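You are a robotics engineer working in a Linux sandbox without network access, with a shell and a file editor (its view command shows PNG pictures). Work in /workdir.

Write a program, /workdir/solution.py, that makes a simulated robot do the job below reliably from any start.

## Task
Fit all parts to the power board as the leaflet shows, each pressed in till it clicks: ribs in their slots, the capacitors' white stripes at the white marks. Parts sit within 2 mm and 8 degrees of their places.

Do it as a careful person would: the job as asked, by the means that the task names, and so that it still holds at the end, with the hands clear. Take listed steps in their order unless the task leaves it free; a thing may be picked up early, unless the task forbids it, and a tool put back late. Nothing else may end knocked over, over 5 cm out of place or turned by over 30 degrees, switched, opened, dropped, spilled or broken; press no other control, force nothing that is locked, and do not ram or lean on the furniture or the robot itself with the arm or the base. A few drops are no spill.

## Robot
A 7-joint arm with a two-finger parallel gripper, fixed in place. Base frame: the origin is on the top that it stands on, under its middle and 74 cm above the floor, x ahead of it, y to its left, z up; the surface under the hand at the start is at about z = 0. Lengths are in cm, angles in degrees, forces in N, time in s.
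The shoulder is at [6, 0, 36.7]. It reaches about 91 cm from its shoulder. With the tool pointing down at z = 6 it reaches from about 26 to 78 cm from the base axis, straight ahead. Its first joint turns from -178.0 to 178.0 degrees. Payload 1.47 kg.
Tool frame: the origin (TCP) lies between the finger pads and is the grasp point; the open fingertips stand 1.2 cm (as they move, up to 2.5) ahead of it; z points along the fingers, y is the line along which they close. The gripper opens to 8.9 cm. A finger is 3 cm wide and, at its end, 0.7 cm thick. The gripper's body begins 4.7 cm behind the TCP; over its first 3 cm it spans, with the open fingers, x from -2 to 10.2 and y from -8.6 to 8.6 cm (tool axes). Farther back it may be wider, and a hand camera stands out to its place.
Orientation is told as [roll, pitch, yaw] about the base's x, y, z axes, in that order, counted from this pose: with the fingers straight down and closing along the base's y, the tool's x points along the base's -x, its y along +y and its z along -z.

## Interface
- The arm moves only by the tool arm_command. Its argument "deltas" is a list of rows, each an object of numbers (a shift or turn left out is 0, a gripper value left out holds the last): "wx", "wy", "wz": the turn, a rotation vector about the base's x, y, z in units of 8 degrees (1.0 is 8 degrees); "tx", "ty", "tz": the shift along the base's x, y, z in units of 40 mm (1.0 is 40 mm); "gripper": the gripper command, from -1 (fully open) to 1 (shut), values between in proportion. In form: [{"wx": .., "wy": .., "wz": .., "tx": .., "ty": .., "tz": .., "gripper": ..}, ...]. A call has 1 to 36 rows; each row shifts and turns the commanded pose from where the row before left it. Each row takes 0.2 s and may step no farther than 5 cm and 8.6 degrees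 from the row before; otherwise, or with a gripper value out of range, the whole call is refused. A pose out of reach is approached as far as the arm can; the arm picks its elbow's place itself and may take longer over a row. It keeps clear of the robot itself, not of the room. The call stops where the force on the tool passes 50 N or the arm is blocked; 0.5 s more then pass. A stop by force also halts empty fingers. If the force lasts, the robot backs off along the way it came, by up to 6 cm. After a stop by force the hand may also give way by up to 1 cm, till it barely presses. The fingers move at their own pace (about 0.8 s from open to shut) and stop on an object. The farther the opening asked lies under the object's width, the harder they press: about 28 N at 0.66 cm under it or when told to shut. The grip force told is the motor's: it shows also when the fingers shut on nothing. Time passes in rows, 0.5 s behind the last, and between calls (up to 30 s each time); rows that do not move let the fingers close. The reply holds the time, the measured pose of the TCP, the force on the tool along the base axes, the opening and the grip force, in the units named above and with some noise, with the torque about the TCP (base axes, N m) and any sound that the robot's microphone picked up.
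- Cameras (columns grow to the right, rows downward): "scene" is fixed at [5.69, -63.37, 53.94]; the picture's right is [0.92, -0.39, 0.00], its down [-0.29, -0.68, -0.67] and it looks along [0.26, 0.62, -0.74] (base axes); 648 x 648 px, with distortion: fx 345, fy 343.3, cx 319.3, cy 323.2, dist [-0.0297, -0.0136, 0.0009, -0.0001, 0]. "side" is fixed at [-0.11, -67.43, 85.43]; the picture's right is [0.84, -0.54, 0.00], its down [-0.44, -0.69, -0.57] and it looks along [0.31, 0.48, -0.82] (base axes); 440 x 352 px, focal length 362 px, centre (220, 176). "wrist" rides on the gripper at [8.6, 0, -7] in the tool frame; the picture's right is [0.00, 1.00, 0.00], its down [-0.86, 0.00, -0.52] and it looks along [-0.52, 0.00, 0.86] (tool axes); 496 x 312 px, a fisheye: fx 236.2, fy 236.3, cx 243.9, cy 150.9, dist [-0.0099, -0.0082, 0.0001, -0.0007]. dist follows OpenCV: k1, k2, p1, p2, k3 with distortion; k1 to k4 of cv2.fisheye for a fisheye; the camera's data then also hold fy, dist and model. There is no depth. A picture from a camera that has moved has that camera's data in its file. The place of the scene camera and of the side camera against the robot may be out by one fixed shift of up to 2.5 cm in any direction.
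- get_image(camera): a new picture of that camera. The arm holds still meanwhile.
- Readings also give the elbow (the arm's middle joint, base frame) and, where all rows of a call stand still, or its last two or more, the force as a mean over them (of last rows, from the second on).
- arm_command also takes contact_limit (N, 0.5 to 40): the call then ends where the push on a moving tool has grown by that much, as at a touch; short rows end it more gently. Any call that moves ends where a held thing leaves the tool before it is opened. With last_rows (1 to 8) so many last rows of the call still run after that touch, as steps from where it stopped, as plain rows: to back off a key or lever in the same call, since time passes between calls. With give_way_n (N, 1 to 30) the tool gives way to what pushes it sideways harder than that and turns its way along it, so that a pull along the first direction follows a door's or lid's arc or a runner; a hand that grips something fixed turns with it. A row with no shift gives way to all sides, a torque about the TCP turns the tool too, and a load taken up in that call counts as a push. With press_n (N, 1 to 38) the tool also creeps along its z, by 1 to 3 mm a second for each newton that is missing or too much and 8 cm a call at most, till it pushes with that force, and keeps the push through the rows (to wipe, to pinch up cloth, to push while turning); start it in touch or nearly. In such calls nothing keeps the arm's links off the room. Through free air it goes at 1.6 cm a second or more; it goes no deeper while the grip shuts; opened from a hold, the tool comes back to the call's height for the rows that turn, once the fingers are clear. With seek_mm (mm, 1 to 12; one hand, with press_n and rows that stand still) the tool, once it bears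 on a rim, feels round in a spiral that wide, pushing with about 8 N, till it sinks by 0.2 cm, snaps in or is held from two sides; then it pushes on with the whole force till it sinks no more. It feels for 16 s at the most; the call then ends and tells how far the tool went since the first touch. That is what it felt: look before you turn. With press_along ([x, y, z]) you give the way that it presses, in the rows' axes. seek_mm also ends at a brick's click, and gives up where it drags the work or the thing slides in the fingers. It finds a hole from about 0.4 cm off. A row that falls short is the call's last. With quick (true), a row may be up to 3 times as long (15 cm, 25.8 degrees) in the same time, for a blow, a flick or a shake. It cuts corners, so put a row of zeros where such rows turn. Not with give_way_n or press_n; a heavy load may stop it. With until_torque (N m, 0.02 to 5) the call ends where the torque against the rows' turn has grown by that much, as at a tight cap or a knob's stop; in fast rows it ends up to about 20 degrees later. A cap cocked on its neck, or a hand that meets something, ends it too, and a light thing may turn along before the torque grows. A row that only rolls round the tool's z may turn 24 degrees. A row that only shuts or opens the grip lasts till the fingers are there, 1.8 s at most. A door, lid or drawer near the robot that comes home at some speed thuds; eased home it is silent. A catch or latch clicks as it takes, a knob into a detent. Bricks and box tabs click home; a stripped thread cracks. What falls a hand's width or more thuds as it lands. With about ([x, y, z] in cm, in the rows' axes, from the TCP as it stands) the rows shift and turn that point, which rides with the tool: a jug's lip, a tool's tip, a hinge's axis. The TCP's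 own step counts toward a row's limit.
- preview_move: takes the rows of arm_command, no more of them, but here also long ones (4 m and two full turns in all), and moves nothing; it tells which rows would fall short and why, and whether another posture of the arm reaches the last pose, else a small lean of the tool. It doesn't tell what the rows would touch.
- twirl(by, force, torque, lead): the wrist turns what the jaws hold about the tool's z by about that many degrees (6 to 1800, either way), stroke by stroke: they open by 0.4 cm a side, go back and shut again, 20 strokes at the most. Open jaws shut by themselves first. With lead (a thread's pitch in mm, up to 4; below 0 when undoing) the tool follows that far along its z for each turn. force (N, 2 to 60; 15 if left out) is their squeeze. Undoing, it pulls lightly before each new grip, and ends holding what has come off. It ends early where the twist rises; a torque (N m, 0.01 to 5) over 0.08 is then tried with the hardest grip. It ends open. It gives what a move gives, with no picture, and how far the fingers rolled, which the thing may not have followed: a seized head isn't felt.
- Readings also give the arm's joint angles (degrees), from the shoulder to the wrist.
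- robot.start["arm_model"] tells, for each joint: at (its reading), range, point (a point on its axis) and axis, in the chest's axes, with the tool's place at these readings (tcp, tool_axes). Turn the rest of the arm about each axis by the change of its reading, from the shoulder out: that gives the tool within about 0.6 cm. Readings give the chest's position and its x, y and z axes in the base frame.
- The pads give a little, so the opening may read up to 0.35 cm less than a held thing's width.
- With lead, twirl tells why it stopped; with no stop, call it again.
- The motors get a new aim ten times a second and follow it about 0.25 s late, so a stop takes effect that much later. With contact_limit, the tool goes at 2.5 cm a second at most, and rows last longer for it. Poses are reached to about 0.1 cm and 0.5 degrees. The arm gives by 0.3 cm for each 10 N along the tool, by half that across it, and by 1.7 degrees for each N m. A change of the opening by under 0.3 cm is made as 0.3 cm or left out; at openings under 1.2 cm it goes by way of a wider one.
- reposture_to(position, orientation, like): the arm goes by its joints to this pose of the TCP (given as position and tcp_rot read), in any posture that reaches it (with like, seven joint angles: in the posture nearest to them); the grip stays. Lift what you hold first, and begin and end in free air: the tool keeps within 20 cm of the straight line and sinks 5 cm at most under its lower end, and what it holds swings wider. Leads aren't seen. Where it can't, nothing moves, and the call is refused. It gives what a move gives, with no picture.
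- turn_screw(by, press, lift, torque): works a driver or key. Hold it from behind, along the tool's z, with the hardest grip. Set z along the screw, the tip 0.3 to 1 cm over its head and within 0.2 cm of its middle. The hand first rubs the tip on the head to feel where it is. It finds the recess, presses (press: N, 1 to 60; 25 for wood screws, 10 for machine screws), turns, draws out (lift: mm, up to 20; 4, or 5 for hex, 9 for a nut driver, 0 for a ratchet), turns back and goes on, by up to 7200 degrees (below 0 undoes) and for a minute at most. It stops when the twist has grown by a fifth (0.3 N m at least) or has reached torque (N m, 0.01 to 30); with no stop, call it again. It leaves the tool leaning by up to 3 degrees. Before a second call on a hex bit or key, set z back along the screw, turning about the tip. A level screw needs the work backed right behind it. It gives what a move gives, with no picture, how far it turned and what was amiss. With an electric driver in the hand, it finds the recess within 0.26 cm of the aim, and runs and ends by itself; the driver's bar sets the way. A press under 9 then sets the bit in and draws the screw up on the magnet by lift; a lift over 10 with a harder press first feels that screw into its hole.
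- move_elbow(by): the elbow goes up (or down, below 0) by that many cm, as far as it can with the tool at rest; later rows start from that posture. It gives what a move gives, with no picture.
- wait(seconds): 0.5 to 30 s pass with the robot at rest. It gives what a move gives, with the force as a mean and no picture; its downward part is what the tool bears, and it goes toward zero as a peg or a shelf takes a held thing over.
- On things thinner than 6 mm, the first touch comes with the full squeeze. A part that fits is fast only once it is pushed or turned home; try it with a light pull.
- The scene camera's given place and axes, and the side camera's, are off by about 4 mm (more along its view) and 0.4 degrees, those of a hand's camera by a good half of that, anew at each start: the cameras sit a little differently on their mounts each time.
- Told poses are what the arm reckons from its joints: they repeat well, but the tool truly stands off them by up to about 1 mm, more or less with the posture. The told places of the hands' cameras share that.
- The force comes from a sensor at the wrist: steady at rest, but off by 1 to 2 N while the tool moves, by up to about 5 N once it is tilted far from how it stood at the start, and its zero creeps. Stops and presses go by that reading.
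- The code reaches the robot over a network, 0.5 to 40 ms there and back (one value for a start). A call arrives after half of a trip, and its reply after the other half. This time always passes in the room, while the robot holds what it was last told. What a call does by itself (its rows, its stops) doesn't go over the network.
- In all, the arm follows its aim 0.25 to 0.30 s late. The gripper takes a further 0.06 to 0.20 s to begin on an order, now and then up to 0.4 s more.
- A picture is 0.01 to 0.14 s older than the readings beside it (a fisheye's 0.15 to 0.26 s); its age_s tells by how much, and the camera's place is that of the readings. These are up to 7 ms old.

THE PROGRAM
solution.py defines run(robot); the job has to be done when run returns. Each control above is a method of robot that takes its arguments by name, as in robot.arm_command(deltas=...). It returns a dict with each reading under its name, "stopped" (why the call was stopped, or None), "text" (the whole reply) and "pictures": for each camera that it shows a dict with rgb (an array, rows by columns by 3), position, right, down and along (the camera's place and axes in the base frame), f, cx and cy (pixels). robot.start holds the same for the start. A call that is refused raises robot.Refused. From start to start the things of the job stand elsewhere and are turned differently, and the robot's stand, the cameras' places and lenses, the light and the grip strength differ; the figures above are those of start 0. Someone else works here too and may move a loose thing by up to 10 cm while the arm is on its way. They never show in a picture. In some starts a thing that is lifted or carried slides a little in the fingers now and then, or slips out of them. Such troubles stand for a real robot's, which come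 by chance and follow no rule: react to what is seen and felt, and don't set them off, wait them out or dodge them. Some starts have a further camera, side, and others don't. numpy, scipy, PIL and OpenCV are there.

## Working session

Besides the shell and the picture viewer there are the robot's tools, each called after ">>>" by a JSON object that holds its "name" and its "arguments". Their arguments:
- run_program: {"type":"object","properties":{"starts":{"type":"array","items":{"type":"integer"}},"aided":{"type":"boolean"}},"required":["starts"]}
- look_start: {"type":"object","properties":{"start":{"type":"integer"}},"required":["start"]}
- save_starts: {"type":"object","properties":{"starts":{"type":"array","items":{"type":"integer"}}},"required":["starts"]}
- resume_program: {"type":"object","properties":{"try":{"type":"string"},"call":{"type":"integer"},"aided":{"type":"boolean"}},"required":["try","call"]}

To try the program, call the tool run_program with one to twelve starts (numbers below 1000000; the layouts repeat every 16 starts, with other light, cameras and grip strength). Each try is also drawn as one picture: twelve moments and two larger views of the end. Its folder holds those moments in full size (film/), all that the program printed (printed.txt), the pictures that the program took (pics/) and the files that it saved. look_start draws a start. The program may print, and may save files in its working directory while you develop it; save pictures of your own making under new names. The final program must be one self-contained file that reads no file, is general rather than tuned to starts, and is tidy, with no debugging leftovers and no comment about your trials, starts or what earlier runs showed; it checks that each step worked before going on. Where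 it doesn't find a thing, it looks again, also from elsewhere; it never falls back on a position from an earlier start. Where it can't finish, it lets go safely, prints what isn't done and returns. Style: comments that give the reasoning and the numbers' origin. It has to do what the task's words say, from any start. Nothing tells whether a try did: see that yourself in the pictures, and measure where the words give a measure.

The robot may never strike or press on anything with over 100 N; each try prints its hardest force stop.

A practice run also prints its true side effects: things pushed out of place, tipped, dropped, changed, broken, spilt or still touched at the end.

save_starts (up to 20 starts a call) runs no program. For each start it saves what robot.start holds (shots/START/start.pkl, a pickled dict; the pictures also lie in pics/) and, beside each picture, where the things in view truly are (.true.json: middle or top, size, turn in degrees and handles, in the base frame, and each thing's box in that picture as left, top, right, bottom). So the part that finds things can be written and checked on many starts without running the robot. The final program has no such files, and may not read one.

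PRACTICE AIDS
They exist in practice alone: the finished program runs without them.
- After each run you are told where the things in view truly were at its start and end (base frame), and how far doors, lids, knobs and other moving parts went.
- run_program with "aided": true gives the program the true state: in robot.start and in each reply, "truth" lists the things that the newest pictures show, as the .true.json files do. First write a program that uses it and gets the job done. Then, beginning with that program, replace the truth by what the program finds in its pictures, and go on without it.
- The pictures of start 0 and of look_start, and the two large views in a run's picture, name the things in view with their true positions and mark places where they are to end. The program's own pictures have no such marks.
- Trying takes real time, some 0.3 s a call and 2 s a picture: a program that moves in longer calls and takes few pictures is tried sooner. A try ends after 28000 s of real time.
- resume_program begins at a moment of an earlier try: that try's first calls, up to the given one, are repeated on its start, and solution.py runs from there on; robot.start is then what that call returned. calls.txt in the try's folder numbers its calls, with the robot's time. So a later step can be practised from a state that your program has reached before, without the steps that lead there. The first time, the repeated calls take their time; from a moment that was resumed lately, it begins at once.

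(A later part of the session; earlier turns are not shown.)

```bash
cd /workdir/dev; cat src/50_bench.py
```

```text
# ---------------------------------------------------------------------------- bench

# The robot's own stand, its foot and the pole on the stand (from the scene camera).
STAND = [box((-15, 14.3), (-13.4, 22), (0, 10.5), BLACK), tube(6, 0, (0, 30), 7.5, WHITE), tube(-12, 17, (0, 90), 6, BLACK)]
# Places to look over, in the board's frame: along it, and further round where that isn't enough.
ALONG = [(-30, 3, 0), (-11, -7, 0), (11, -7, 0), (30, 3, 0)]
ROUND = [(38, 14, 0), (25, -22, 0), (0, -25, 0), (-30, -22, 0), (-38, 16, 0)]
OURS = 55       # no part lies further than this from the board's middle


class Goal:
    """Where a part is to go: on the table or into a fixture's socket. final: to be pressed home."""

    def __init__(self, T, cost=0.0, fixture=None, socket=None, final=False):
        self.T, self.cost, self.fixture, self.socket, self.final = T, cost, fixture, socket, final


class Bench:
    """What is known of the table and the things on it."""

    def __init__(self, arm, eye):
        self.arm, self.eye = arm, eye
        self.places, self.leaflets, self.wall = {}, [], []
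        self.parts, self.blobs, self.examined = [], [], []
        self.table = self.bare = self.clutter = None        # two masks and a height, over PLAN

    def solids(self, without=None):
        """What may hide a thing in a picture."""
        fixtures = [moved(fixture.solids, T) for fixture, T in self.places.items() if fixture is not without]
        parts = [moved(part.kind.solids, part.T) for part in self.parts if part is not without]
        return sum(fixtures + parts, STAND[:1] + self.leaflets)

    def room(self, without=()):
        """What the hand must keep clear of. Till the leaflets are found they may be anywhere."""
        if self.clutter is None:
            return Room(STAND + [tube(6, 0, (0, 27), 95, WHITE)])
        fixtures = [moved(fixture.hull, T) for fixture, T in self.places.items()]
        parts = [moved(part.kind.solids, part.T) for part in self.parts if part not in without]
        # Over the board's own green and black, a faint blob is as a rule only the board.
        blobs = [blob.solid for blob in self.blobs if blob.real and blob not in without
                 and (blob.strength > 0.45 or not self.over_board(blob.place))]
        return Room(sum(fixtures + parts, STAND + self.leaflets + self.wall + blobs), self.clutter)

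    def over_board(self, place):
        return np.all(np.abs(carry(inverse(self.places[BOARD]), place)[:2]) < (13.4, 8.1))

    def loose(self):
        return [part for part in self.parts if not part.socket]

    def nest_at(self, place, kinds):
        """The nest or socket at a place, for one of these kinds, or None."""
        nests = (Goal(T @ socket.seat, 0, fixture, socket) for fixture, T in self.places.items()
                 for socket in fixture.sockets if socket.kind in kinds)
        return next((nest for nest in nests if across(nest.T[:3, 3], place) < 1.3), None)

    def find_board(self):
        """Swing round the robot, nearest first, till a picture shows the board."""
        shoulder, room = self.arm.chain.shoulder, self.room()
        here = heading(self.arm.tool[:3, 3] - shoulder)
        for radius in (38, 52):
            for azimuth in sorted(range(-105, 106, 35), key=lambda a: abs(a - here)):
                place = shoulder * [1, 1, 0] + turn(Z, azimuth) @ X * radius
                view = self.eye.overlook(place, room, furthest=48)
                view.gain = TABLE[1] / np.percentile(view.rgb[..., 1], 70)
                board, _, agreement = find_fixture(BOARD, [view], across(PLAN, place) < 28)
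                if agreement > 0.38:        # the board gives 0.5 and more, other things under 0.3
                    self.eye.gain = table_gain([view], board)
                    return board
        raise Trouble("the board isn't to be seen")

    def overlook(self, board, places):
        places, room = carry(board, places), self.room()
        if across(places[0], self.arm.tool[:3, 3]) > across(places[-1], self.arm.tool[:3, 3]):
            places = places[::-1]
        return [self.eye.overlook(place, room) for place in places]

    def survey(self):
        """Find the board, the leaflets, the blocks and where parts seem to be. The camera's
        mount is measured now, while the board is bare and so just like its model."""
        board = self.find_board()
        views = self.overlook(board, ALONG)
        self.eye.gain = table_gain(views, board)
        for view in views:
            view.gain = self.eye.gain
        nearest = sorted(views, key=lambda view: apart(view.T, board)[0])[:2]
        self.places[BOARD] = board = levelled(fit_fixture(BOARD, nearest, board)[0].T)
        leaflets = [T for T, contrast in find_leaflets(views, board) if contrast > 0.2]
        self.leaflets = [solid for T in leaflets for solid in moved(LEAFLET, T)]
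        # The leaflets stand with their backs to a wall.
        back = max([carry(inverse(board), T[:3, 3])[1] for T in leaflets] + [12]) + 19.5
        self.wall = moved([box(110, (back, back + 8), (0, 90), WHITE)], board)
        self.take_stock(views)      # roughly, to keep clear of things
        close, room = [], self.room()
        for x in (-5, 5, 5, -5):
            close.append(self.eye.look_at(carry(board, (x, 0, 3)), room, close, distances=(22, 27)))
        self.places = {BOARD: self.eye.calibrate(close, board, self.solids(without=BOARD))}
        for view in views + close:
            view.T = view.told @ self.eye.mount
        blocks = self.take_stock(views)
        self.blobs = self.sightings(views + close, board[:3, 3], OURS)
        for block in blocks:
            self.examine_block(block)

    def search(self):
        """Look over the whole table again, for something that isn't where it was or is missing."""
        for block in self.take_stock(self.overlook(self.places[BOARD], ALONG + ROUND)):
            self.examine_block(block)

    def take_stock(self, views):
        """Find the table, blobs and blocks in views from above; gives the blocks in new places."""
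        board, fresh = self.places[BOARD], []
        x, y, _ = np.moveaxis(carry(inverse(board), PLAN), -1, 0)
        beside = (np.abs(x) < 45) & (y > -28) & (y < 18) & ((np.abs(x) > 18) | (y < -13))
        # In its place a block scores well over these; the two share one plate, so the plainer goes last.
        for block, enough in ((CARD_BLOCK, 0.8), (RING_BLOCK, 0.65)):
            T, likeness, agreement = find_fixture(block, views, beside, self.solids(without=block))
            known = block in self.places and np.all(np.less(apart(T, self.places[block]), (0.6, 3)))
            if likeness + agreement > enough and not known:
                self.places[block] = T
                fresh.append(block)
            if block in self.places:
                beside &= across(PLAN, self.places[block][:3, 3]) > 12
        self.map_table(views)
        self.blobs, self.examined = self.sightings(views, board[:3, 3], OURS), []
        # Another job's things begin 38 cm from the board. The furthest are tall, and as grey as the table.
        far = across(PLAN, board[:3, 3])
        self.clutter = np.where(far > OURS, 10, 4.5 * ((far > 38) & ~self.bare))
        for T, radius in [(T, 13) for T in self.places.values()] + [(part.T, 5) for part in self.parts]:
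            self.clutter[across(PLAN, T[:3, 3]) < radius] = 0
        return fresh

    def map_table(self, views):
        """Bare table has the table's hue, in light or shade; the table is the hull of that."""
        plan, seen = plan_view(views, 0)
        ratio = np.log((blur(plan, 1) + 1) / TABLE)
        self.bare = ~grow(~(seen & (np.ptp(ratio, axis=-1) < 0.12) & (np.abs(ratio.mean(-1) + 0.2) < 0.6)), 2)
        regions, _ = ndimage.label(self.bare)
        sizes = np.bincount(regions.ravel()) * PLAN_CELL ** 2
        self.bare &= sizes[regions] > 150
        self.table = np.zeros(self.bare.shape, np.uint8)
        if self.bare.any():
            cv2.fillConvexPoly(self.table, cv2.convexHull(cv2.findNonZero(np.uint8(self.bare))), 1)

    def sightings(self, views, centre, radius):
        def unreadable(hue):        # from afar, the board's sockets and their shade run together
            return self.leaflets + (moved(BOARD.frame, self.places[BOARD]) if hue == "black" and radius == OURS else [])

        return [blob for blob in sightings(views, self.solids(), unreadable, centre, radius)
                if across(blob.place, centre) < radius - 1 and self.table[plan_cell(blob.place)]]

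    def examine_block(self, block):
        views, room, centre = [], self.room(), carry(self.places[block], 2 * Z)
        for _ in range(3):
            views.append(self.eye.look_at(centre, room, views, distances=(21, 26, 31)))
        self.places[block] = levelled(fit_fixture(block, views, self.places[block], self.solids(without=block))[0].T)
        self.digest(views, centre, 14)
        self.places[block] = levelled(fit_fixture(block, views, self.places[block], self.solids(without=block))[0].T)
        for part in self.loose():
            if block is CARD_BLOCK and across(part.T[:3, 3], centre) < 9 and part.sure and lean(part.T[:3, 2]) < 1:
                part.studied = True

    def examine(self, place, radius):
        """Look at a place from three sides, and from more while a part there is in doubt.
        What has only been seen from further off may have been misread, and is made out anew."""
        self.examined.append(place)
        for part in self.loose():
            part.sure &= across(part.T[:3, 3], place) > 2.5
        views, room, ends = [], self.room(), ()
        for count in range(1, 7):
            views.append(self.eye.look_at(place, room, views, sides=ends, within=44))
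            if count >= 3:
                self.digest(views[-4:], place, radius)
                there = [part for part in self.loose() if across(part.T[:3, 3], place) < 2.5]
                unknown = [blob for blob in self.blobs if blob.real and across(blob.place, place) < 2.5]
                if all(part.sure for part in there) and (there or not unknown or count > 3):
                    break
                # Which way round a part lies shows best at its ends.
                ends = [sign * part.T[:3, 2] for part in there if lean(part.T[:3, 2]) > 45 for sign in (-1, 1)]
        for part in there:
            part.studied = True
            if part.kind is CAPACITOR and lean(part.T[:3, 2]) < 20:
                part.T = self.read_stripe(part)

    def read_stripe(self, part):
        """An upright capacitor's pose, with its turn taken from a picture that faces the stripe."""
        facing, views = part.T[:3, :3] @ unit(Z - Y), []
        spinning = belief([0.3, 0.3, 0.3, 0.05, 0.05, 30], part.T[:3, :3])
        starts = [part.T @ pose(yaw=yaw) for yaw in (0, -25, 25)]
        for _ in range(3):
            views.append(self.eye.look_at(part.T[:3, 3], self.room(), views, sides=[facing], within=18))
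            matches = watching(views[-1:], CAPACITOR, part.T, self.solids(without=part), 0.05, 0.5)
            fit = min((align(matches, T, CLOSING_IN[1:], (T, spinning)) for T in starts), key=lambda fit: fit.left)
            if fit.share < FITS:
                return pose(part.T[:3, 3], fit.T[:3, :3])
        raise Trouble("the capacitor's stripe can't be made out")

    def digest(self, views, centre, radius):
        """Bring what is known round a place up to date with close views of it."""
        doubtful, tried = [], []
        for part in self.loose():
            if across(part.T[:3, 3], centre) < radius - 1:
                fit = self.refit(part, views, 0.5) if part.sure else None
                if fit is None or fit.share > FITS and fit.area > 8 or apart(fit.T, part.T)[0] > 0.7:
                    self.parts.remove(part)
                    doubtful.append(part)
                elif fit.share < FITS:
                    part.T = fit.T
        for _ in range(3):
            blobs, found = self.sightings(views, centre, radius), []
            for blob in blobs:
                blob.real = blob.strength > (0.36 if blob.hue == "black" else 0.15)     # seen close, parts give more
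                if blob.real and all(across(blob.place, place) > 2 for place in tried):
                    part = self.make_out(blob, views, doubtful)
                    tried.append(blob.place if part is None else part.T[:3, 3])
                    if part is not None:
                        self.parts.append(part)
                        found.append(part)
            for part in found:      # each fits better once its neighbours are known
                part.T = self.refit(part, views, 0.3).T
                self.clutter[across(PLAN, part.T[:3, 3]) < 5] = 0
            if not found:
                break
        for part in doubtful:       # in a socket of its own colour, a part makes no plain blob
            if self.over_board(part.T[:3, 3]) and all(apart(part.T, other.T)[0] > 2 for other in self.parts):
                fit = self.refit(part, views, 0.5)
                if fit.share < FITS + 0.12 and fit.area > 6 and apart(fit.T, part.T)[0] < 0.9:
                    self.parts.append(Part(part.kind, fit.T, True))
        self.blobs = blobs + [blob for blob in self.blobs if across(blob.place, centre) > radius - 1
                              and all(across(blob.place, part.T[:3, 3]) > 2 for part in self.loose())]

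    def make_out(self, blob, views, doubtful):
        """The part that a blob is, or None. A nest there says what to try first, and the
        parts that were thought to be there are tried too."""
        kinds, others = [kind for kind in KINDS if kind.hue == blob.hue], self.solids()
        views = [view for view in views if view.inside(view.project(blob.place), 25)]
        if len(views) < 2:
            return None
        nest = self.nest_at(blob.place, kinds)
        before = [(part.kind, part.T) for part in doubtful if part.kind in kinds and across(part.T[:3, 3], blob.place) < 2]
        readings = [recognise(views, [nest.socket.kind], [(nest.socket.kind, nest.T)], others)] if nest else []
        for way in (Outline, Match):
            if not any(share < FITS for _, share in readings):
                guesses = rough_guesses(views, kinds, blob.place, others, way) + before
                readings.append(recognise(views, kinds, guesses, others))
        part, share = min(readings, key=lambda reading: reading[1])
        apart_from_all = all(apart(part.T, other.T)[0] > 1.2 for other in self.parts)
        return part if share < FITS + 0.07 and apart_from_all else None

    def refit(self, part, views, doubt):
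        """Fit a part that is within about doubt cm of its pose; level, if it rests flat."""
        matches = watching(views, part.kind, part.T, self.solids(without=part), 0.06, doubt + 0.2)
        prior = belief(doubt * np.array([1, 1, 1, 15, 15, 15]))
        if not matches:
            return Fit(part.T, 0 * prior, np.zeros(7))
        fit = align(matches, part.T, (1, 1, 0.5, 0, 0, 0), (part.T, prior))
        nest = self.nest_at(fit.T[:3, 3], [part.kind])
        level = steadied(part.kind, fit.T, nest.socket.floor[2, 3] if nest else 0)
        return fit if level is None else align(matches, level, (0, 0, 0), (level, FLAT + belief([1, 1, 1, 9, 9, 9])))

    def spots(self, room, count=3):
        """Places on the bare table, with room round them, that the arm reaches with ease."""
        free = self.bare & (room.height(PLAN) == 0)
        space = ndimage.distance_transform_edt(free) * PLAN_CELL
        costs = np.abs(across(PLAN, self.arm.chain.shoulder) - 46) / 10 + np.maximum(8 - space, 0) / 2
        far = across(PLAN, self.places[BOARD][:3, 3])       # further off, the table isn't well known
        costs += far / 40 + 100 * ((space < 3.5) | (far > 38))
        costs += np.maximum(carry(inverse(self.places[BOARD]), PLAN)[..., 1], 0) / 10     # towards the leaflets
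        spots = []
        while len(spots) < count and costs.min() < 100:
            spots.append((PLAN.reshape(-1, 3)[costs.argmin()], costs.min()))
            costs[across(PLAN, spots[-1][0]) < 10] = 100
        return spots
```

```bash
cd /workdir/dev; cat src/55_plan.py src/70_job.py
```

```text
# ------------------------------------------------------------------------- planning

@functools.lru_cache(maxsize=None)
def grasps_of(kind):
    """The ways to hold a kind of part: the tool's poses in its frame, the widths, and costs.

    Both pads must bear, well inside their edges, on the widest thing between them. A wide
    patch near the part's middle holds best; pins and blades are a last resort.
    """
    points, found = skin(kind.solids, 0.2), []
    inset = 0.03 if kind in CARDS else 0.15     # a card that lies flat has no more to offer
    for closing, first, extra in ((X, Z, 0), (Z, X, 1.5), (Y, Z, 0))[:3 - (kind is CAPACITOR)]:
        for angle in range(0, 360, 15):
            ahead = turn(closing, angle) @ first
            R = np.array([np.cross(closing, ahead), closing, ahead]).T
            x, y, z = (points @ R).T
            for side, deep in itertools.product(np.linspace(-1.2, 1.2, 5), np.arange(-1.5, 2.2, 0.2)):
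                within = np.minimum(np.minimum(1.5 - np.abs(x - side), deep - z), z - deep + 3.8)
                if within.max() < 0.2:
                    continue
                faces = y[within > -0.12].min(), y[within > -0.12].max()
                patches = [np.c_[x, z][(within > inset) & (np.abs(y - face) < 0.04)] for face in faces]
                if min(map(len, patches)) < 4:
                    continue
                hold, middles = min(np.sqrt(p.var(0).sum()) for p in patches), [p.mean(0) for p in patches]
                if hold > 0.22 and across(*middles) < 0.6:
                    width, middle = faces[1] - faces[0], np.mean(middles, 0)
                    G = pose(R @ (side, np.mean(faces), deep - tip_reach(width)), R)
                    cost = extra + 0.6 / hold + 0.2 * np.linalg.norm(middle) + 0.4 * abs(side - middle[0])
                    found += [(G @ pose(yaw=flip), round(width, 1), cost) for flip in (0, 180)]
    return tuple(np.array(column) for column in zip(*found))


def roll_of(part):
    """The turn about its axis that brings a lying capacitor's y up."""
    return pose(yaw=heading(part.T[2, :2]) - 90 if part.kind is CAPACITOR else 0)


def grasps_on(part):
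    """A capacitor is round: lying, it's held about level; on end, from any side."""
    G, widths, costs = grasps_of(part.kind)
    if part.kind is not CAPACITOR:
        return G, widths, costs
    if abs(part.T[2, 2]) < 0.9:
        spins = [(roll_of(part) @ pose(yaw=yaw), abs(yaw) / 20) for yaw in (0, -20, 20)]
    else:
        steep = G[:, 2, 2] * np.sign(part.T[2, 2]) < (-0.8 if part.T[2, 2] > 0 else -0.4)
        G, widths, costs = G[steep], widths[steep], costs[steep]
        spins = [(pose(yaw=yaw), 0) for yaw in range(0, 180, 15)]
    return (np.vstack([spin @ G for spin, _ in spins]), np.tile(widths, len(spins)),
            np.hstack([costs + extra for _, extra in spins]))


MARGINS, TIGHTNESS = (0, 0.1, 0.25, 0.4, 0.6), (1e3, 2.5, 0.9, 0.3, 0)      # cm, and what each costs


def opening_for(width, margin):
    return width + 2 * margin + 0.3


def margins_at(room, tools, widths):
    """The widest margin that the hand keeps at each pose, opened by as much; 0 for none."""
    kept = np.zeros(len(tools))
    for width in np.unique(widths):
        left = np.flatnonzero(widths == width)
        for margin in MARGINS[1:]:
            left = left[room.takes_hand(tools[left], width, opening_for(width, margin), margin)]
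            kept[left] = margin
    return kept


def way_out(tool):
    """The steepest way up along which the pads keep their distance from a part's sides."""
    return unit(Z - tool[2, 1] * tool[:3, 1])


def rise_from(part, tool):
    """The shift that takes the fingertips from a grasp to 1.2 cm over the part."""
    tips = carry(tool, hand_points(2.0, 2.0)[0])[:, 2].min()
    return max(3, carry(part.T, part.kind.points)[:, 2].max() + 1.2 - tips) * way_out(tool)


class Move:
    """A grasp G (the tool in the part's frame) with its margin, and the goal that it serves."""

    def __init__(self, cost, part, G, width, margin, goal):
        self.cost, self.part, self.G, self.width, self.margin, self.goal = cost, part, G, width, margin, goal


class Planner:
    """Chooses grasps and goals. failed: tool poses at which a grasp has gone wrong."""

    def __init__(self, bench):
        self.bench, self.chain, self.failed = bench, bench.arm.chain, []

    def effort(self, tool, room):
        posture, cost = self.chain.best(tool, room, step=8.0)
        if posture is not None and posture[3] > 130:    # a folded arm must also be able to rise
            cost = max(cost, self.chain.best(shifted(tool, 5 * Z), room, step=8.0)[1])
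        return cost / 2

    def next_move(self, part, socket, without=()):
        """Into the socket if it stands upright; else stand it up; else lay it where that can be done."""
        room = self.bench.room(without=(part, *without))
        move = self.seat(part, socket, room) if lean(part.T[:3, 2]) < 20 else None
        if move is None:
            move = self.choose(part, self.stands(part, room), room, base=4)
        return self.lay_aside(part, room) if move is None or move.cost > 13 and self.lay_aside(part, room) else move

    def seat(self, part, socket, room):
        seat = self.bench.places[BOARD] @ socket.seat
        seats = [Goal(seat @ pose(yaw=yaw), 0, BOARD, socket, True) for yaw in (0, 180)[:1 + part.kind.twofold]]
        return self.choose(part, seats, room, steepest=31)

    def parkings(self, part, hold, origin):
        """Goals at which a part that is in the hand can be got rid of, its old place first."""
        room, grasp = self.bench.room(), (inverse(hold)[None], np.round([self.bench.arm.width], 1), np.zeros(1))
        part.T = self.bench.arm.tool @ hold
        for goals in itertools.chain([[origin], self.stands(part, room)], self.beds(part, room)):
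            move = self.choose(part, goals, room, grasps=grasp)
            if move:
                yield move.goal

    def lay_aside(self, part, room):
        moves = [self.choose(part, goals, room, base=8) for goals in self.beds(part, room)]
        return min(filter(None, moves), key=lambda move: move.cost, default=None)

    def stands(self, part, room):
        """Places to stand a part up. A capacitor is too unsteady on its pins without a ring round it."""
        if part.kind is not CAPACITOR:
            return [Goal(pose(spot + part.kind.half[2] * Z, yaw=yaw), cost / 2)
                    for spot, cost in self.bench.spots(room) for yaw in range(0, 360, 30)]
        goals = []
        for fixture, place in self.bench.places.items():
            for socket in fixture.sockets:
                seat = place @ socket.seat
                empty = room.height(seat[:3, 3], 1.0) < seat[2, 3] - 1 and across(seat[:3, 3], part.T[:3, 3]) > 1
                if socket.kind is CAPACITOR and empty:
                    above = min(self.effort(pose(seat[:3, 3] + 3 * Z, turn(Z, yaw) @ DOWN), room) for yaw in (0, 120, 240))
                    cost = min(above, 5) + 4 * (fixture is BOARD)
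                    goals += [Goal(seat @ pose(yaw=yaw), cost, fixture, socket) for yaw in range(0, 360, 24)]
        return goals

    def beds(self, part, room):
        """For each side that a part can lie on, places where a leaning hand can take it up.
        On the table a card is too thin for that, so it's laid on top of a ring nest."""
        spots = self.bench.spots(room)
        if part.kind in CARDS and RING_BLOCK in self.bench.places:
            spots = [(carry(self.bench.places[RING_BLOCK] @ ring.floor, CAPACITOR.depth * Z), 0)
                     for ring in RING_BLOCK.sockets if ring.kind is CAPACITOR]
        sides = [(turn(X, 90), 0), (turn(X, -90), 1.5 * (part.kind.rib is not None)), (turn(Y, 90), 1.5), (turn(Y, -90), 1.5)]
        for R, extra in sides[:2] if part.kind in (CHOKE, *CARDS) else sides:
            goals, height = [], -(part.kind.points @ R[2]).min()
            for (spot, cost), yaw in itertools.product(spots, range(0, 360, 15 if part.kind in CARDS else 45)):
                T = pose(spot + height * Z, turn(Z, yaw) @ R)
                leaning = pose(T[:3, 3] + 1.7 * Z, turn(Z, heading(T[:3, 2])) @ turn(Y, 58) @ DOWN)
                if not spot[2] or room.takes_hand(leaning[None], 5.1, 6, 0.25)[0]:
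                    goals.append(Goal(T @ inverse(roll_of(part)), extra + cost / 2 + self.effort(leaning, room)))
            yield goals

    def shove(self, thing, place):
        """The easiest push with the shut fingertips that brings a wedged part or blob out on to
        the open table: the tool's poses before and after it, and the thing's new place. Or None."""
        bench, foot = self.bench, place * [1, 1, 0]
        room = bench.room(without=[thing] + [blob for blob in bench.blobs if across(blob.place, place) < 2.5])
        out = unit((foot - self.chain.shoulder) * [1, 1, 0])
        cheapest, push = 14, None
        for far, yaw in itertools.product((5, 7.5, 10, 13), range(0, 360, 10)):
            way = turn(Z, yaw) @ X
            track = foot + np.outer(np.linspace(1.5, far, 12), way)
            if room.height(track, 0.9).any() or not bench.table[plan_cell(track[-1] + 5 * way)]:
                continue
            cramped = 2 * sum(room.height(track[-1], within) > 0 for within in (2, 3, 4))
            for height, spin, slant in itertools.product((0.8, 1.3, 1.8), (90, 270), (0, -20, 20, -40, 40)):
                R = turn(np.cross(Z, out), slant) @ turn(Z, yaw + spin) @ DOWN
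                tools = np.array([pose(foot + along * way + height * Z - tip_reach(0) * R[:, 2], R)
                                  for along in np.linspace(-4.4, far - 2.2, 20)])
                cost = cramped + far / 5 + height + abs(slant) / 40
                if cost < cheapest and room.takes_hand(tools, 0, 0, 0.25).all():
                    cost += max(self.effort(tools[n], room) for n in (0, -1))
                    if cost < cheapest:
                        cheapest, push = cost, (tools[0], tools[-1], track[-1] + 1.5 * Z)
        return push

    def choose(self, part, goals, room, steepest=70, base=0, grasps=None):
        """The cheapest move to one of the goals (which all lean alike), or None."""
        if not goals:
            return None
        G, widths, costs = grasps or grasps_on(part)
        leans = [lean(-(T @ G)[:, :3, 2]) for T in (part.T, goals[0].T)]
        able = (leans[0] < 70) & (leans[1] < steepest) & (np.abs((part.T @ G)[:, 2, 1]) < 0.65)
        costs = base + costs + (leans[0] / 60) ** 2 + (leans[1] / 10 if steepest < 45 else (leans[1] / 45) ** 2)
        G, widths, costs = G[able], widths[able], costs[able]
        tools = part.T @ G
        margins = margins_at(room, tools, widths)
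        for n in np.flatnonzero((margins > 0) & (np.abs(tools[:, 2, 1]) > 0.1)):
            path = line(tools[n], shifted(tools[n], 3 * way_out(tools[n])), 1.0)
            margins[n] = min(margins[n], margins_at(room, path, np.full(len(path), widths[n])).min())
        costs += np.interp(margins, MARGINS, TIGHTNESS)
        for tool in self.failed:
            near = np.linalg.norm(tools[:, :3, 3] - tool[:3, 3], axis=1) < 2.5
            costs += 2 * (near & (np.einsum("nij,ij->n", tools[:, :3, :3], tool[:3, :3]) > 2.88))
        # Grasps that point the same way cost the arm about the same.
        ways = np.unique(np.round(G[:, :3, :3], 2).reshape(-1, 9) + 0.0, axis=0, return_inverse=True)[1].ravel()
        for way in np.unique(ways[margins > 0]):
            same = np.flatnonzero(ways == way)
            costs[same] += self.effort(tools[same[costs[same].argmin()]], room)
        best = Move(100, *[None] * 5)
        for goal in sorted(goals, key=lambda goal: goal.cost):
            left, tried = np.flatnonzero(costs + goal.cost < best.cost), set()
            totals = costs[left] + goal.cost + np.interp(margins_at(room, goal.T @ G[left], widths[left]), MARGINS, TIGHTNESS)
            for total, n in sorted(zip(totals, left)):
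                if total < best.cost and ways[n] not in tried:
                    tried.add(ways[n])
                    total += self.effort(goal.T @ G[n], room)
                    if total < best.cost:
                        best = Move(total, part, G[n], widths[n], margins[n], goal)
        return best if best.part else None


# ------------------------------------------------------------------------------ job

REACH = 93      # the fingertips get no further from the shoulder


class Job:
    def __init__(self, robot):
        self.arm = Arm(robot)
        self.bench = Bench(self.arm, Eye(self.arm))
        self.planner, self.hand = Planner(self.bench), Hand(self.bench)

    def examine(self, place, radius=9):
        try:
            self.bench.examine(place, radius)
        except Trouble as trouble:
            print("No close look:", trouble)

    def lead(self, kind):
        """The likeliest blob for a kind of part that hasn't been examined, or None."""
        bench, centre = self.bench, self.bench.places[BOARD][:3, 3]
        blobs = [blob for blob in bench.blobs if blob.hue == kind.hue and across(blob.place, centre) < OURS - 2
                 and np.linalg.norm(blob.place - self.arm.chain.shoulder) < REACH
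                 and all(across(blob.place, place) > 3 for place in bench.examined)]

        def promise(blob):      # what lies far off is more likely another job's; a nest's shade looks black
            far = across(blob.place, centre)
            shade = blob.hue == "black" and bench.nest_at(blob.place, KINDS) is not None
            return blob.strength - far / 100 - max(far - 40, 0) / 20 - max(blob.place[2] - 3.5, 0) / 10 - 0.2 * shade

        return max(blobs, default=None, key=promise)

    def wedged(self, kind):
        """Plain blobs for a kind of part that a close look couldn't make out, and that lie against something."""
        bench = self.bench
        return [blob for blob in bench.blobs if blob.hue == kind.hue and blob.strength > 0.4
                and across(blob.place, bench.places[BOARD][:3, 3]) < 40
                and any(across(blob.place, place) < 3 for place in bench.examined)
                and bench.room(without=[blob]).height(blob.place, 3) > 0]

    def shove(self, thing, place):
        """Push a part or blob out from its neighbours and look at it anew; tells whether it could."""
        bench, push = self.bench, self.planner.shove(thing, place)
        if push:
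            self.hand.shove(*push[:2])
            bench.parts = [part for part in bench.parts if part is not thing]
            bench.blobs = [blob for blob in bench.blobs if blob is not thing] + [Blob("black", push[2], 1)]
            self.examine(push[2])
        return bool(push)

    def choose(self, socket):
        """The best move towards filling a socket. It looks on while what it knows is awkward."""
        bench, kind, vain, shoves, searches = self.bench, socket.kind, 0, 0, 0
        for _ in range(30):
            parts = [part for part in bench.loose() if part.kind is kind]
            moves = list(filter(None, (self.planner.next_move(part, socket) for part in parts)))
            # What has fallen on the board is in the way, and goes first.
            move = min(moves, default=None,
                       key=lambda m: m.cost + 2 * (not m.part.sure) - 20 * bench.over_board(m.part.T[:3, 3]))
            missing = sum(s.kind is kind for s in BOARD.sockets) - sum(part.kind is kind for part in bench.parts)
            blob = self.lead(kind)
            if not parts and shoves < 2 and any(self.shove(thing, thing.place) for thing in self.wedged(kind)):
                shoves += 1
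            elif missing > 0 and blob and vain < 4 and (move is None or move.cost > 11 and blob.real):
                self.examine(blob.place)
                vain += sum(part.kind is kind for part in bench.loose()) <= len(parts)
            elif move and move.part.studied:
                return move
            elif move:
                move.part.studied = True
                self.examine(move.part.T[:3, 3])
            elif parts:
                return self.make_room(parts, socket)
            elif searches < 2:
                bench.search()
                self.examine(carry(bench.places[BOARD], 4 * Z), 15)
                vain, searches = 0, searches + 1
            else:
                break
        raise Trouble("it's nowhere to be seen")

    def make_room(self, parts, socket):
        """A move that takes a neighbour out of the way of one of these parts."""
        bench = self.bench
        for part in parts:
            place = part.T[:3, 3]
            dubious = [blob for blob in bench.blobs if across(blob.place, place) < 6 or blob.strength < 0.3]
            move = self.planner.next_move(part, socket, dubious)
            if move:
                return move
            for other in sorted(bench.loose(), key=lambda other: across(other.T[:3, 3], place))[1:]:
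                if across(other.T[:3, 3], place) < 9 and self.planner.next_move(part, socket, [other]):
                    move = self.planner.lay_aside(other, bench.room(without=[other]))
                    if move:
                        return move
        if not any(self.shove(part, part.T[:3, 3]) for part in parts):
            self.examine(parts[0].T[:3, 3])
        raise Trouble("the fingers can't get at it")

    def fill(self, socket):
        """Move after move till the socket holds its part; gives that part."""
        hand, stuck = self.hand, 0
        for _ in range(20):
            move = None
            try:
                move = self.choose(socket)
                hand.take(move)
                if move.goal.final:
                    hand.insert(move.goal)
                    return move.part
                hand.set_down(move.goal)
            except Trouble as trouble:
                print(f"{socket.kind.name}: {trouble}")
                stuck += move is None
                if stuck > 3:
                    break
                if move:
                    self.recover(move, isinstance(trouble, Moved))
        raise Trouble(f"the {socket.kind.name} can't be fitted")

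    def empty_hand(self):
        """Put what is held where it's safe, let go, and rise."""
        arm, hand, part = self.arm, self.hand, self.hand.part
        if hand.holds():
            arm.glide(shifted(arm.tool, 2 * Z), pace=0.5, contact_limit=10, rest=1)
            for goal in itertools.islice(self.planner.parkings(part, hand.hold, hand.origin), 3):
                try:
                    hand.set_down(goal)
                except Trouble as trouble:
                    print("Can't put it there:", trouble)
                if not hand.holds():
                    break
            else:
                arm.glide(shifted(arm.tool, -arm.tool[2, 3] * Z), pace=0.5, contact_limit=3)
        if hand.part:
            part.T = arm.tool @ hand.hold
            part.T[2, 3] = self.bench.room().height(part.T[:3, 3]) + part.kind.half.min()
        hand.let_go()

    def recover(self, move, moved):
        """Empty the hand and look at what has become of the part; at the whole table,
        if a block may have been moved."""
        bench, part, held = self.bench, move.part, self.hand.part
        touched = not part.studied
        if touched or not moved:
            self.planner.failed.append((self.hand.origin.T if held else part.T) @ move.G)
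        self.empty_hand()
        part.sure, part.studied = part.sure and not touched, False
        self.examine(part.T[:3, 3], 12.5)
        if moved and (held or part not in bench.parts and bench.nest_at(part.T[:3, 3], [part.kind])):
            bench.search()

    def align_stripe(self, part):
        """Check a seated capacitor's stripe against the mark, and turn it if it's over 3.5 degrees off."""
        bench, seat = self.bench, part.T
        for _ in range(4):
            try:
                part.T = bench.read_stripe(part)
                if apart(part.T, seat)[1] < 3.5:
                    return
                move = self.planner.seat(part, part.socket, bench.room(without=[part]))
                if move:
                    self.hand.twist(move)
            except Trouble as trouble:
                print("capacitor:", trouble)
                self.hand.let_go()

    def inspect(self):
        """See that every part is still home; feel for those that don't show it plainly."""
        bench, views = self.bench, []
        for x in (-5, 5, 0):
            views.append(bench.eye.look_at(carry(bench.places[BOARD], (x, 0, 4)), bench.room(), views, distances=(22, 27)))
        for part in [part for part in bench.parts if part.socket]:
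            fit = bench.refit(part, views, 0.3)
            doubtful = fit.share > FITS + 0.15 or apart(fit.T, part.T)[0] > 0.3 or lean(fit.T[:3, 2]) > 3
            if doubtful and not self.hand.press_home(part):
                part.socket = None

    def run(self):
        self.bench.survey()
        for socket in BOARD.sockets:
            part = self.fill(socket)
            if part.kind is CAPACITOR:
                self.align_stripe(part)
        self.inspect()

    def finish(self):
        """Leave the hand empty and clear, and tell what isn't done."""
        self.empty_hand()
        self.arm.glide(shifted(self.arm.aim, 8 * Z))
        fitted = [part.socket for part in self.bench.parts]
        left = [socket.kind.name for socket in BOARD.sockets if socket not in fitted]
        print("Not fitted: " + ", ".join(left) if left else "All parts are fitted.")


def run(robot):
    job = Job(robot)
    try:
        job.run()
    except (Trouble, robot.Refused) as trouble:
        print("Stopped:", trouble)
    job.finish()
```

```bash
cd /workdir/dev; cat src/60_hand.py
```

```text
# ------------------------------------------------------------------------- handling

class Hand:
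    """Takes, carries, sets down and presses. hold: the held part's pose in the tool frame.
    doubt: by how much its height may be off, once it has slid. origin: where it was taken from."""

    def __init__(self, bench):
        self.bench, self.arm, self.eye = bench, bench.arm, bench.eye
        self.part = self.hold = self.width = self.doubt = self.origin = None

    def holds(self):
        return self.part is not None and self.arm.width > 0.5 * self.width

    def last_look(self, part):
        """The shift to where the part is seen from just over it; it may have been moved meanwhile."""
        view, others = self.eye.snap(), self.bench.solids(without=part)
        matches = watching([view], part.kind, part.T, others, 0.05, 0.6)
        if not matches:
            return 0 * Z
        fit = align(matches, part.T, CLOSING_IN, (part.T, UNTURNED))
        shift, aside = weighed(view, part.T[:3, 3], fit.T[:3, 3], np.diag([0.15, 0.15, 0.04]) ** 2)
        # A part in its place gives a share under 0.55 and lies under 0.4 aside. One that
        # has been found there again after such a doubt just shows badly from here.
        lenience = 0.15 * part.doubted
        if fit.share > 0.6 + lenience or fit.edges < 0.38 - lenience or aside > 0.45 + lenience:
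            part.doubted += 1
            raise Moved("it isn't where it was")
        if part.kind in TERMINALS and lean(part.T[:3, 2]) < 20 and screws_seen([view], part.kind, fit.T, others) < -0.05:
            raise Trouble("it stands on its head")
        return shift * [1, 1, 0]

    def grasp(self, move):
        arm, bench, part = self.arm, self.bench, move.part
        tool = part.T @ move.G
        rise = rise_from(part, tool)
        arm.opening = opening_for(move.width, move.margin)
        arm.travel(shifted(tool, rise), bench.room())
        part.T = shifted(part.T, self.last_look(part))
        tool = part.T @ move.G
        arm.must(arm.glide(shifted(tool, 0.8 * rise), rest=1))
        part.studied = False
        if arm.glide(tool, pace=0.5, contact_limit=6, rest=1):
            raise Trouble("the fingers met something")
        arm.settle(tool)
        arm.set_opening(0)
        if abs(arm.width - move.width) > 0.3 + 0.03 * move.width:
            gripped = arm.width
            arm.set_opening(max(opening_for(move.width, move.margin), gripped + 0.4))
            raise Trouble(f"the grip is {gripped:.2f} wide, not {move.width:.2f}")
        # The pads centre it and square it up; what is off in their plane stays so.
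        planned, axis = inverse(move.G), move.G[2, :3] * (part.kind is CAPACITOR)
        off = offset(inverse(arm.tool) @ part.T, planned)
        bench.parts.remove(part)
        self.part, self.width, self.doubt = part, arm.width, 0
        self.set_hold(nudged(planned, off * [1, 0, 1, 0, 1, 0] + np.r_[0, 0, 0, axis * (axis @ off[3:])]))

    def take(self, move):
        arm, part = self.arm, move.part
        self.grasp(move)
        self.origin = self.bench.nest_at(part.T[:3, 3], [part.kind]) or Goal(part.T)
        self.origin.T = part.T
        limit = 35 if self.origin.fixture is BOARD else 14      # a socket grips, and the board is fixed
        arm.must(arm.glide(shifted(arm.aim, 2.4 * Z), pace=0.4, contact_limit=limit, rest=1))

    def set_hold(self, hold):
        self.hold, self.arm.load = hold, carry(hold, self.part.kind.points)

    def check_hold(self, view):
        """See how the part sits in the fingers: it may have slid down or tipped in the pads' plane.
        A single picture easily mistakes how it's tipped, so only a clear gain counts for that."""
        if not self.holds():
            raise Trouble("it has slipped out")
        kind, tool = self.part.kind, self.arm.tool
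        T, axes, up = tool @ self.hold, tool[:3, :3], way_out(tool)
        matches = watching([view], kind, T, self.bench.solids(), 0.05, 2.4)
        starts = [shifted(T, -slide * up) for slide in (0, 0.7, 1.4, 2.1)]
        fit = min((align(matches, start, CLOSING_IN, (start, UNTURNED)) for start in starts),
                  key=lambda fit: fit.left + 0.5 * np.sum(np.cross(up, (fit.T - T)[:3, 3]) ** 2))
        tipped = align(matches, fit.T, CLOSING_IN, (fit.T, belief([0.5, 0.5, 0.5, 0.05, 15, 0.05], axes)))
        if apart(tipped.T, T)[1] > 10 and tipped.left < 0.8 * fit.left:
            fit = tipped
        gripped = axes @ np.diag([0.12, 0.02, 0.12]) ** 2 @ axes.T
        shift, aside = weighed(view, T[:3, 3], fit.T[:3, 3], gripped)
        slide = weighed(view, T[:3, 3], fit.T[:3, 3], 3 * gripped + np.outer(up, up))[0]
        slid = aside > 0.28 and slide @ up < -0.25
        # A slide must explain the picture clearly better than any shift at the old height does.
        mistaken = slid and fit.left > 0.88 * align(matches, T, CLOSING_IN, (T, belief([0.2, 0.2, 0.005, 0.05, 0.05, 0.05]))).left
        # A card shows only its edge, which tells less than the look before the grasp did.
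        if fit.share < FITS + 0.12 and not mistaken and (slid or kind not in CARDS):
            self.set_hold(inverse(tool) @ pose(T[:3, 3] + (slide if slid else shift), (fit.T if fit is tipped else T)[:3, :3]))
            self.doubt = max(self.doubt, 0.4 * slid)
        return fit, tipped, aside

    def check_socket(self, view, goal):
        """The goal as this picture shows it, which cancels the arm's own error at this posture."""
        place, at = self.bench.places[goal.fixture], goal.socket.floor[:3, 3]
        near = Model(goal.fixture.frame + [solid for socket in goal.fixture.sockets
                                           if across(socket.floor[:3, 3], at) < 7.5 for solid in socket.solids])
        others = self.bench.solids(without=goal.fixture) + moved(self.part.kind.solids, self.arm.tool @ self.hold)
        match = Match(view, near, place, others, slack=1)
        steady = belief([0.15, 0.15, 0.03, 0.05, 0.05, 0.3])
        fit, other = (align([match], T, CLOSING_IN[1:], (T, steady), True) for T in (place, match.slid_into_place(place, 0.8)))
        fit = other if other.edges > fit.edges + 0.04 else fit
        if goal.fixture is not BOARD and fit.edges < 0.3:       # in its place it gives over 0.4
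            raise Moved("the block isn't where it was")
        T = fit.T @ inverse(place) @ goal.T
        return shifted(goal.T, (T - goal.T)[:3, 3] * [1, 1, 0]), fit

    def approach(self, goal):
        """Bring the part down on its goal till it touches; gives the goal's pose as seen from there."""
        arm, room = self.arm, self.bench.room()
        rim = goal.socket.kind.depth if goal.socket else 0
        arm.travel(shifted(goal.T, (rim + 1.5) * Z) @ inverse(self.hold), room)
        for _ in range(3):
            view, before, arm.zero = self.eye.snap(), self.hold, arm.force
            self.check_hold(view)
            T = self.check_socket(view, goal)[0] if goal.socket else goal.T
            shift, tip = apart(self.hold, before)
            if shift < 0.3 and tip < 4:
                break
            arm.must(arm.glide(shifted(T, (rim + 1.5) * Z) @ inverse(self.hold), rest=1))
        if not room.takes_hand((T @ inverse(self.hold))[None], self.width, self.width + 0.3, 0)[0]:
            raise Trouble("the way it sits in the fingers leaves them no room")
        over = shifted(T, (rim + 0.5) * Z) @ inverse(self.hold)
        if not arm.glide(over, pace=0.4, contact_limit=4, rest=1):
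            arm.settle(over)
            arm.glide(shifted(arm.aim, -(rim + 1.3) * Z), pace=0.15, contact_limit=3)
        if not self.holds():
            raise Trouble("it has slipped out")
        return T

    def height_over(self, T):
        return (self.arm.tool @ self.hold)[2, 3] - T[2, 3]

    def works_in(self, T, force, width):
        """Whether a part that has touched a socket gets inside: pushed straight, else by feeling
        round, width mm wide. Inside, it rests on the catch, at most 0.7 over its seat."""
        arm, clicks, touched = self.arm, self.arm.clicks, self.height_over(T)
        arm.press(force)
        inside = arm.clicks > clicks or self.height_over(T) < max(min(touched - 0.3, 0.72 + self.doubt), 0.4 - self.doubt)
        if not inside:
            sank = "sank" in (arm.press(force, seek_mm=width) or "")
            inside = arm.clicks > clicks or self.height_over(T) < (1.0 if sank else 0.72) + self.doubt * sank
        arm.press(1)
        return inside

    def enter(self, goal):
        """Bring the part into its socket or nest, or on to the table; gives the goal's true pose.
        A block stands loose, and a hard push or a wide spiral would drag it along."""
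        arm, kind = self.arm, self.part.kind
        for force, width in ((14, 3), (14, 5), (14, 7)) if goal.final else ((6, 2), (6, 3), (6, 3)):
            T = self.approach(goal)
            # It touches too early if it has slid down in the fingers unseen.
            self.doubt = np.clip(self.height_over(T) - kind.depth, self.doubt, 0.8)
            if not goal.final and self.height_over(T) < (0.7 if goal.socket else 2.5):
                return T
            if goal.socket and self.works_in(T, force, width):
                return T
            arm.must(arm.glide(shifted(arm.aim, (kind.depth + 1 - self.height_over(T)) * Z), pace=0.5))
        raise Trouble("it doesn't go down there")

    def set_down(self, goal):
        part = self.part
        part.T = self.enter(goal)
        # A part that was misread touches down too early or too late. What stands flat stays
        # as it's put; a capacitor may lean in its nest, and anything may roll.
        part.sure &= abs(self.height_over(part.T)) < 0.3
        part.studied = part.sure and goal.T[2, 2] > 0.99 and part.kind is not CAPACITOR
        part.doubted = 0
        self.let_go()

    def let_go(self):
        """Open as far as there is room, and rise."""
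        arm, rise = self.arm, 5 * way_out(self.arm.tool)
        if self.part:
            rise = rise_from(self.part, arm.tool)
            margin = margins_at(self.bench.room(), arm.tool[None], np.round([arm.width], 1))[0]
            arm.set_opening(opening_for(arm.width, margin))
            self.bench.parts.append(self.part)
        self.part = arm.load = None
        arm.glide(shifted(arm.aim, rise), pace=0.8, rest=1)

    def insert(self, goal):
        """Into the board's socket, and home. At 25 to 33 N a part slides in the grip; what
        needs more is pressed with the fingertips."""
        arm, part, clicks = self.arm, self.part, self.arm.clicks
        T = self.enter(goal)
        if arm.clicks == clicks:
            arm.bear_down(38, (T @ inverse(self.hold))[2, 3] - 0.15)
        part.T = self.bench.places[BOARD] @ goal.socket.seat
        self.let_go()
        if arm.clicks == clicks and not self.press_home(part):
            raise Trouble("it doesn't go home")
        part.socket = goal.socket

    def press_home(self, part):
        """Press on its top with the shut fingertips (a card's edge must lie across their seam).
        Tells whether it's home: it clicks, or its top is felt to be where it belongs."""
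        arm, room, clicks = self.arm, self.bench.room(without=[part]), self.arm.clicks
        top = carry(part.T, part.kind.half[2] * Z)
        yaws = (90, 270, 60, 120, 240, 300) if part.kind in CARDS else range(0, 360, 30)
        tools = np.array([pose(top + tip_reach(0) * Z, part.T[:3, :3] @ turn(Z, yaw) @ DOWN) for yaw in yaws])
        costs = np.interp(margins_at(room, tools, np.zeros(len(tools))), MARGINS, TIGHTNESS)
        costs += [arm.chain.best(tool, room, arm.joints)[1] for tool in tools]
        tool = tools[costs.argmin()]
        arm.set_opening(0)
        arm.travel(shifted(tool, 1.8 * Z), self.bench.room())
        arm.settle(shifted(tool, 1.8 * Z))
        arm.zero = arm.force
        there = bool(arm.glide(shifted(arm.aim, -2.2 * Z), pace=0.2, contact_limit=3))
        if there:
            arm.bear_down(42, tool[2, 3] - 0.4)
        home = there and (arm.clicks > clicks or abs(arm.tool[2, 3] - tool[2, 3]) < 0.25)
        arm.glide(shifted(arm.aim, 3 * Z), pace=0.8, rest=1)
        return home

    def shove(self, first, last):
        arm = self.arm
        arm.set_opening(0)
        arm.travel(shifted(first, 5 * Z), self.bench.room())
        if not arm.glide(first, pace=0.5, contact_limit=4, rest=1):
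            arm.glide(last, pace=0.5, contact_limit=14, rest=1)
        arm.glide(shifted(arm.aim, 6 * Z + unit((first - last)[:3, 3])), pace=1.0, rest=1)

    def twist(self, move):
        """Turn a capacitor in its socket."""
        part = move.part
        self.grasp(move)
        part.T = pose(part.T[:3, 3], move.goal.T[:3, :3])
        self.arm.must(self.arm.follow(line(self.arm.aim, part.T @ inverse(self.hold), swing=2), rest=2))
        part.T = move.goal.T
        self.let_go()
```

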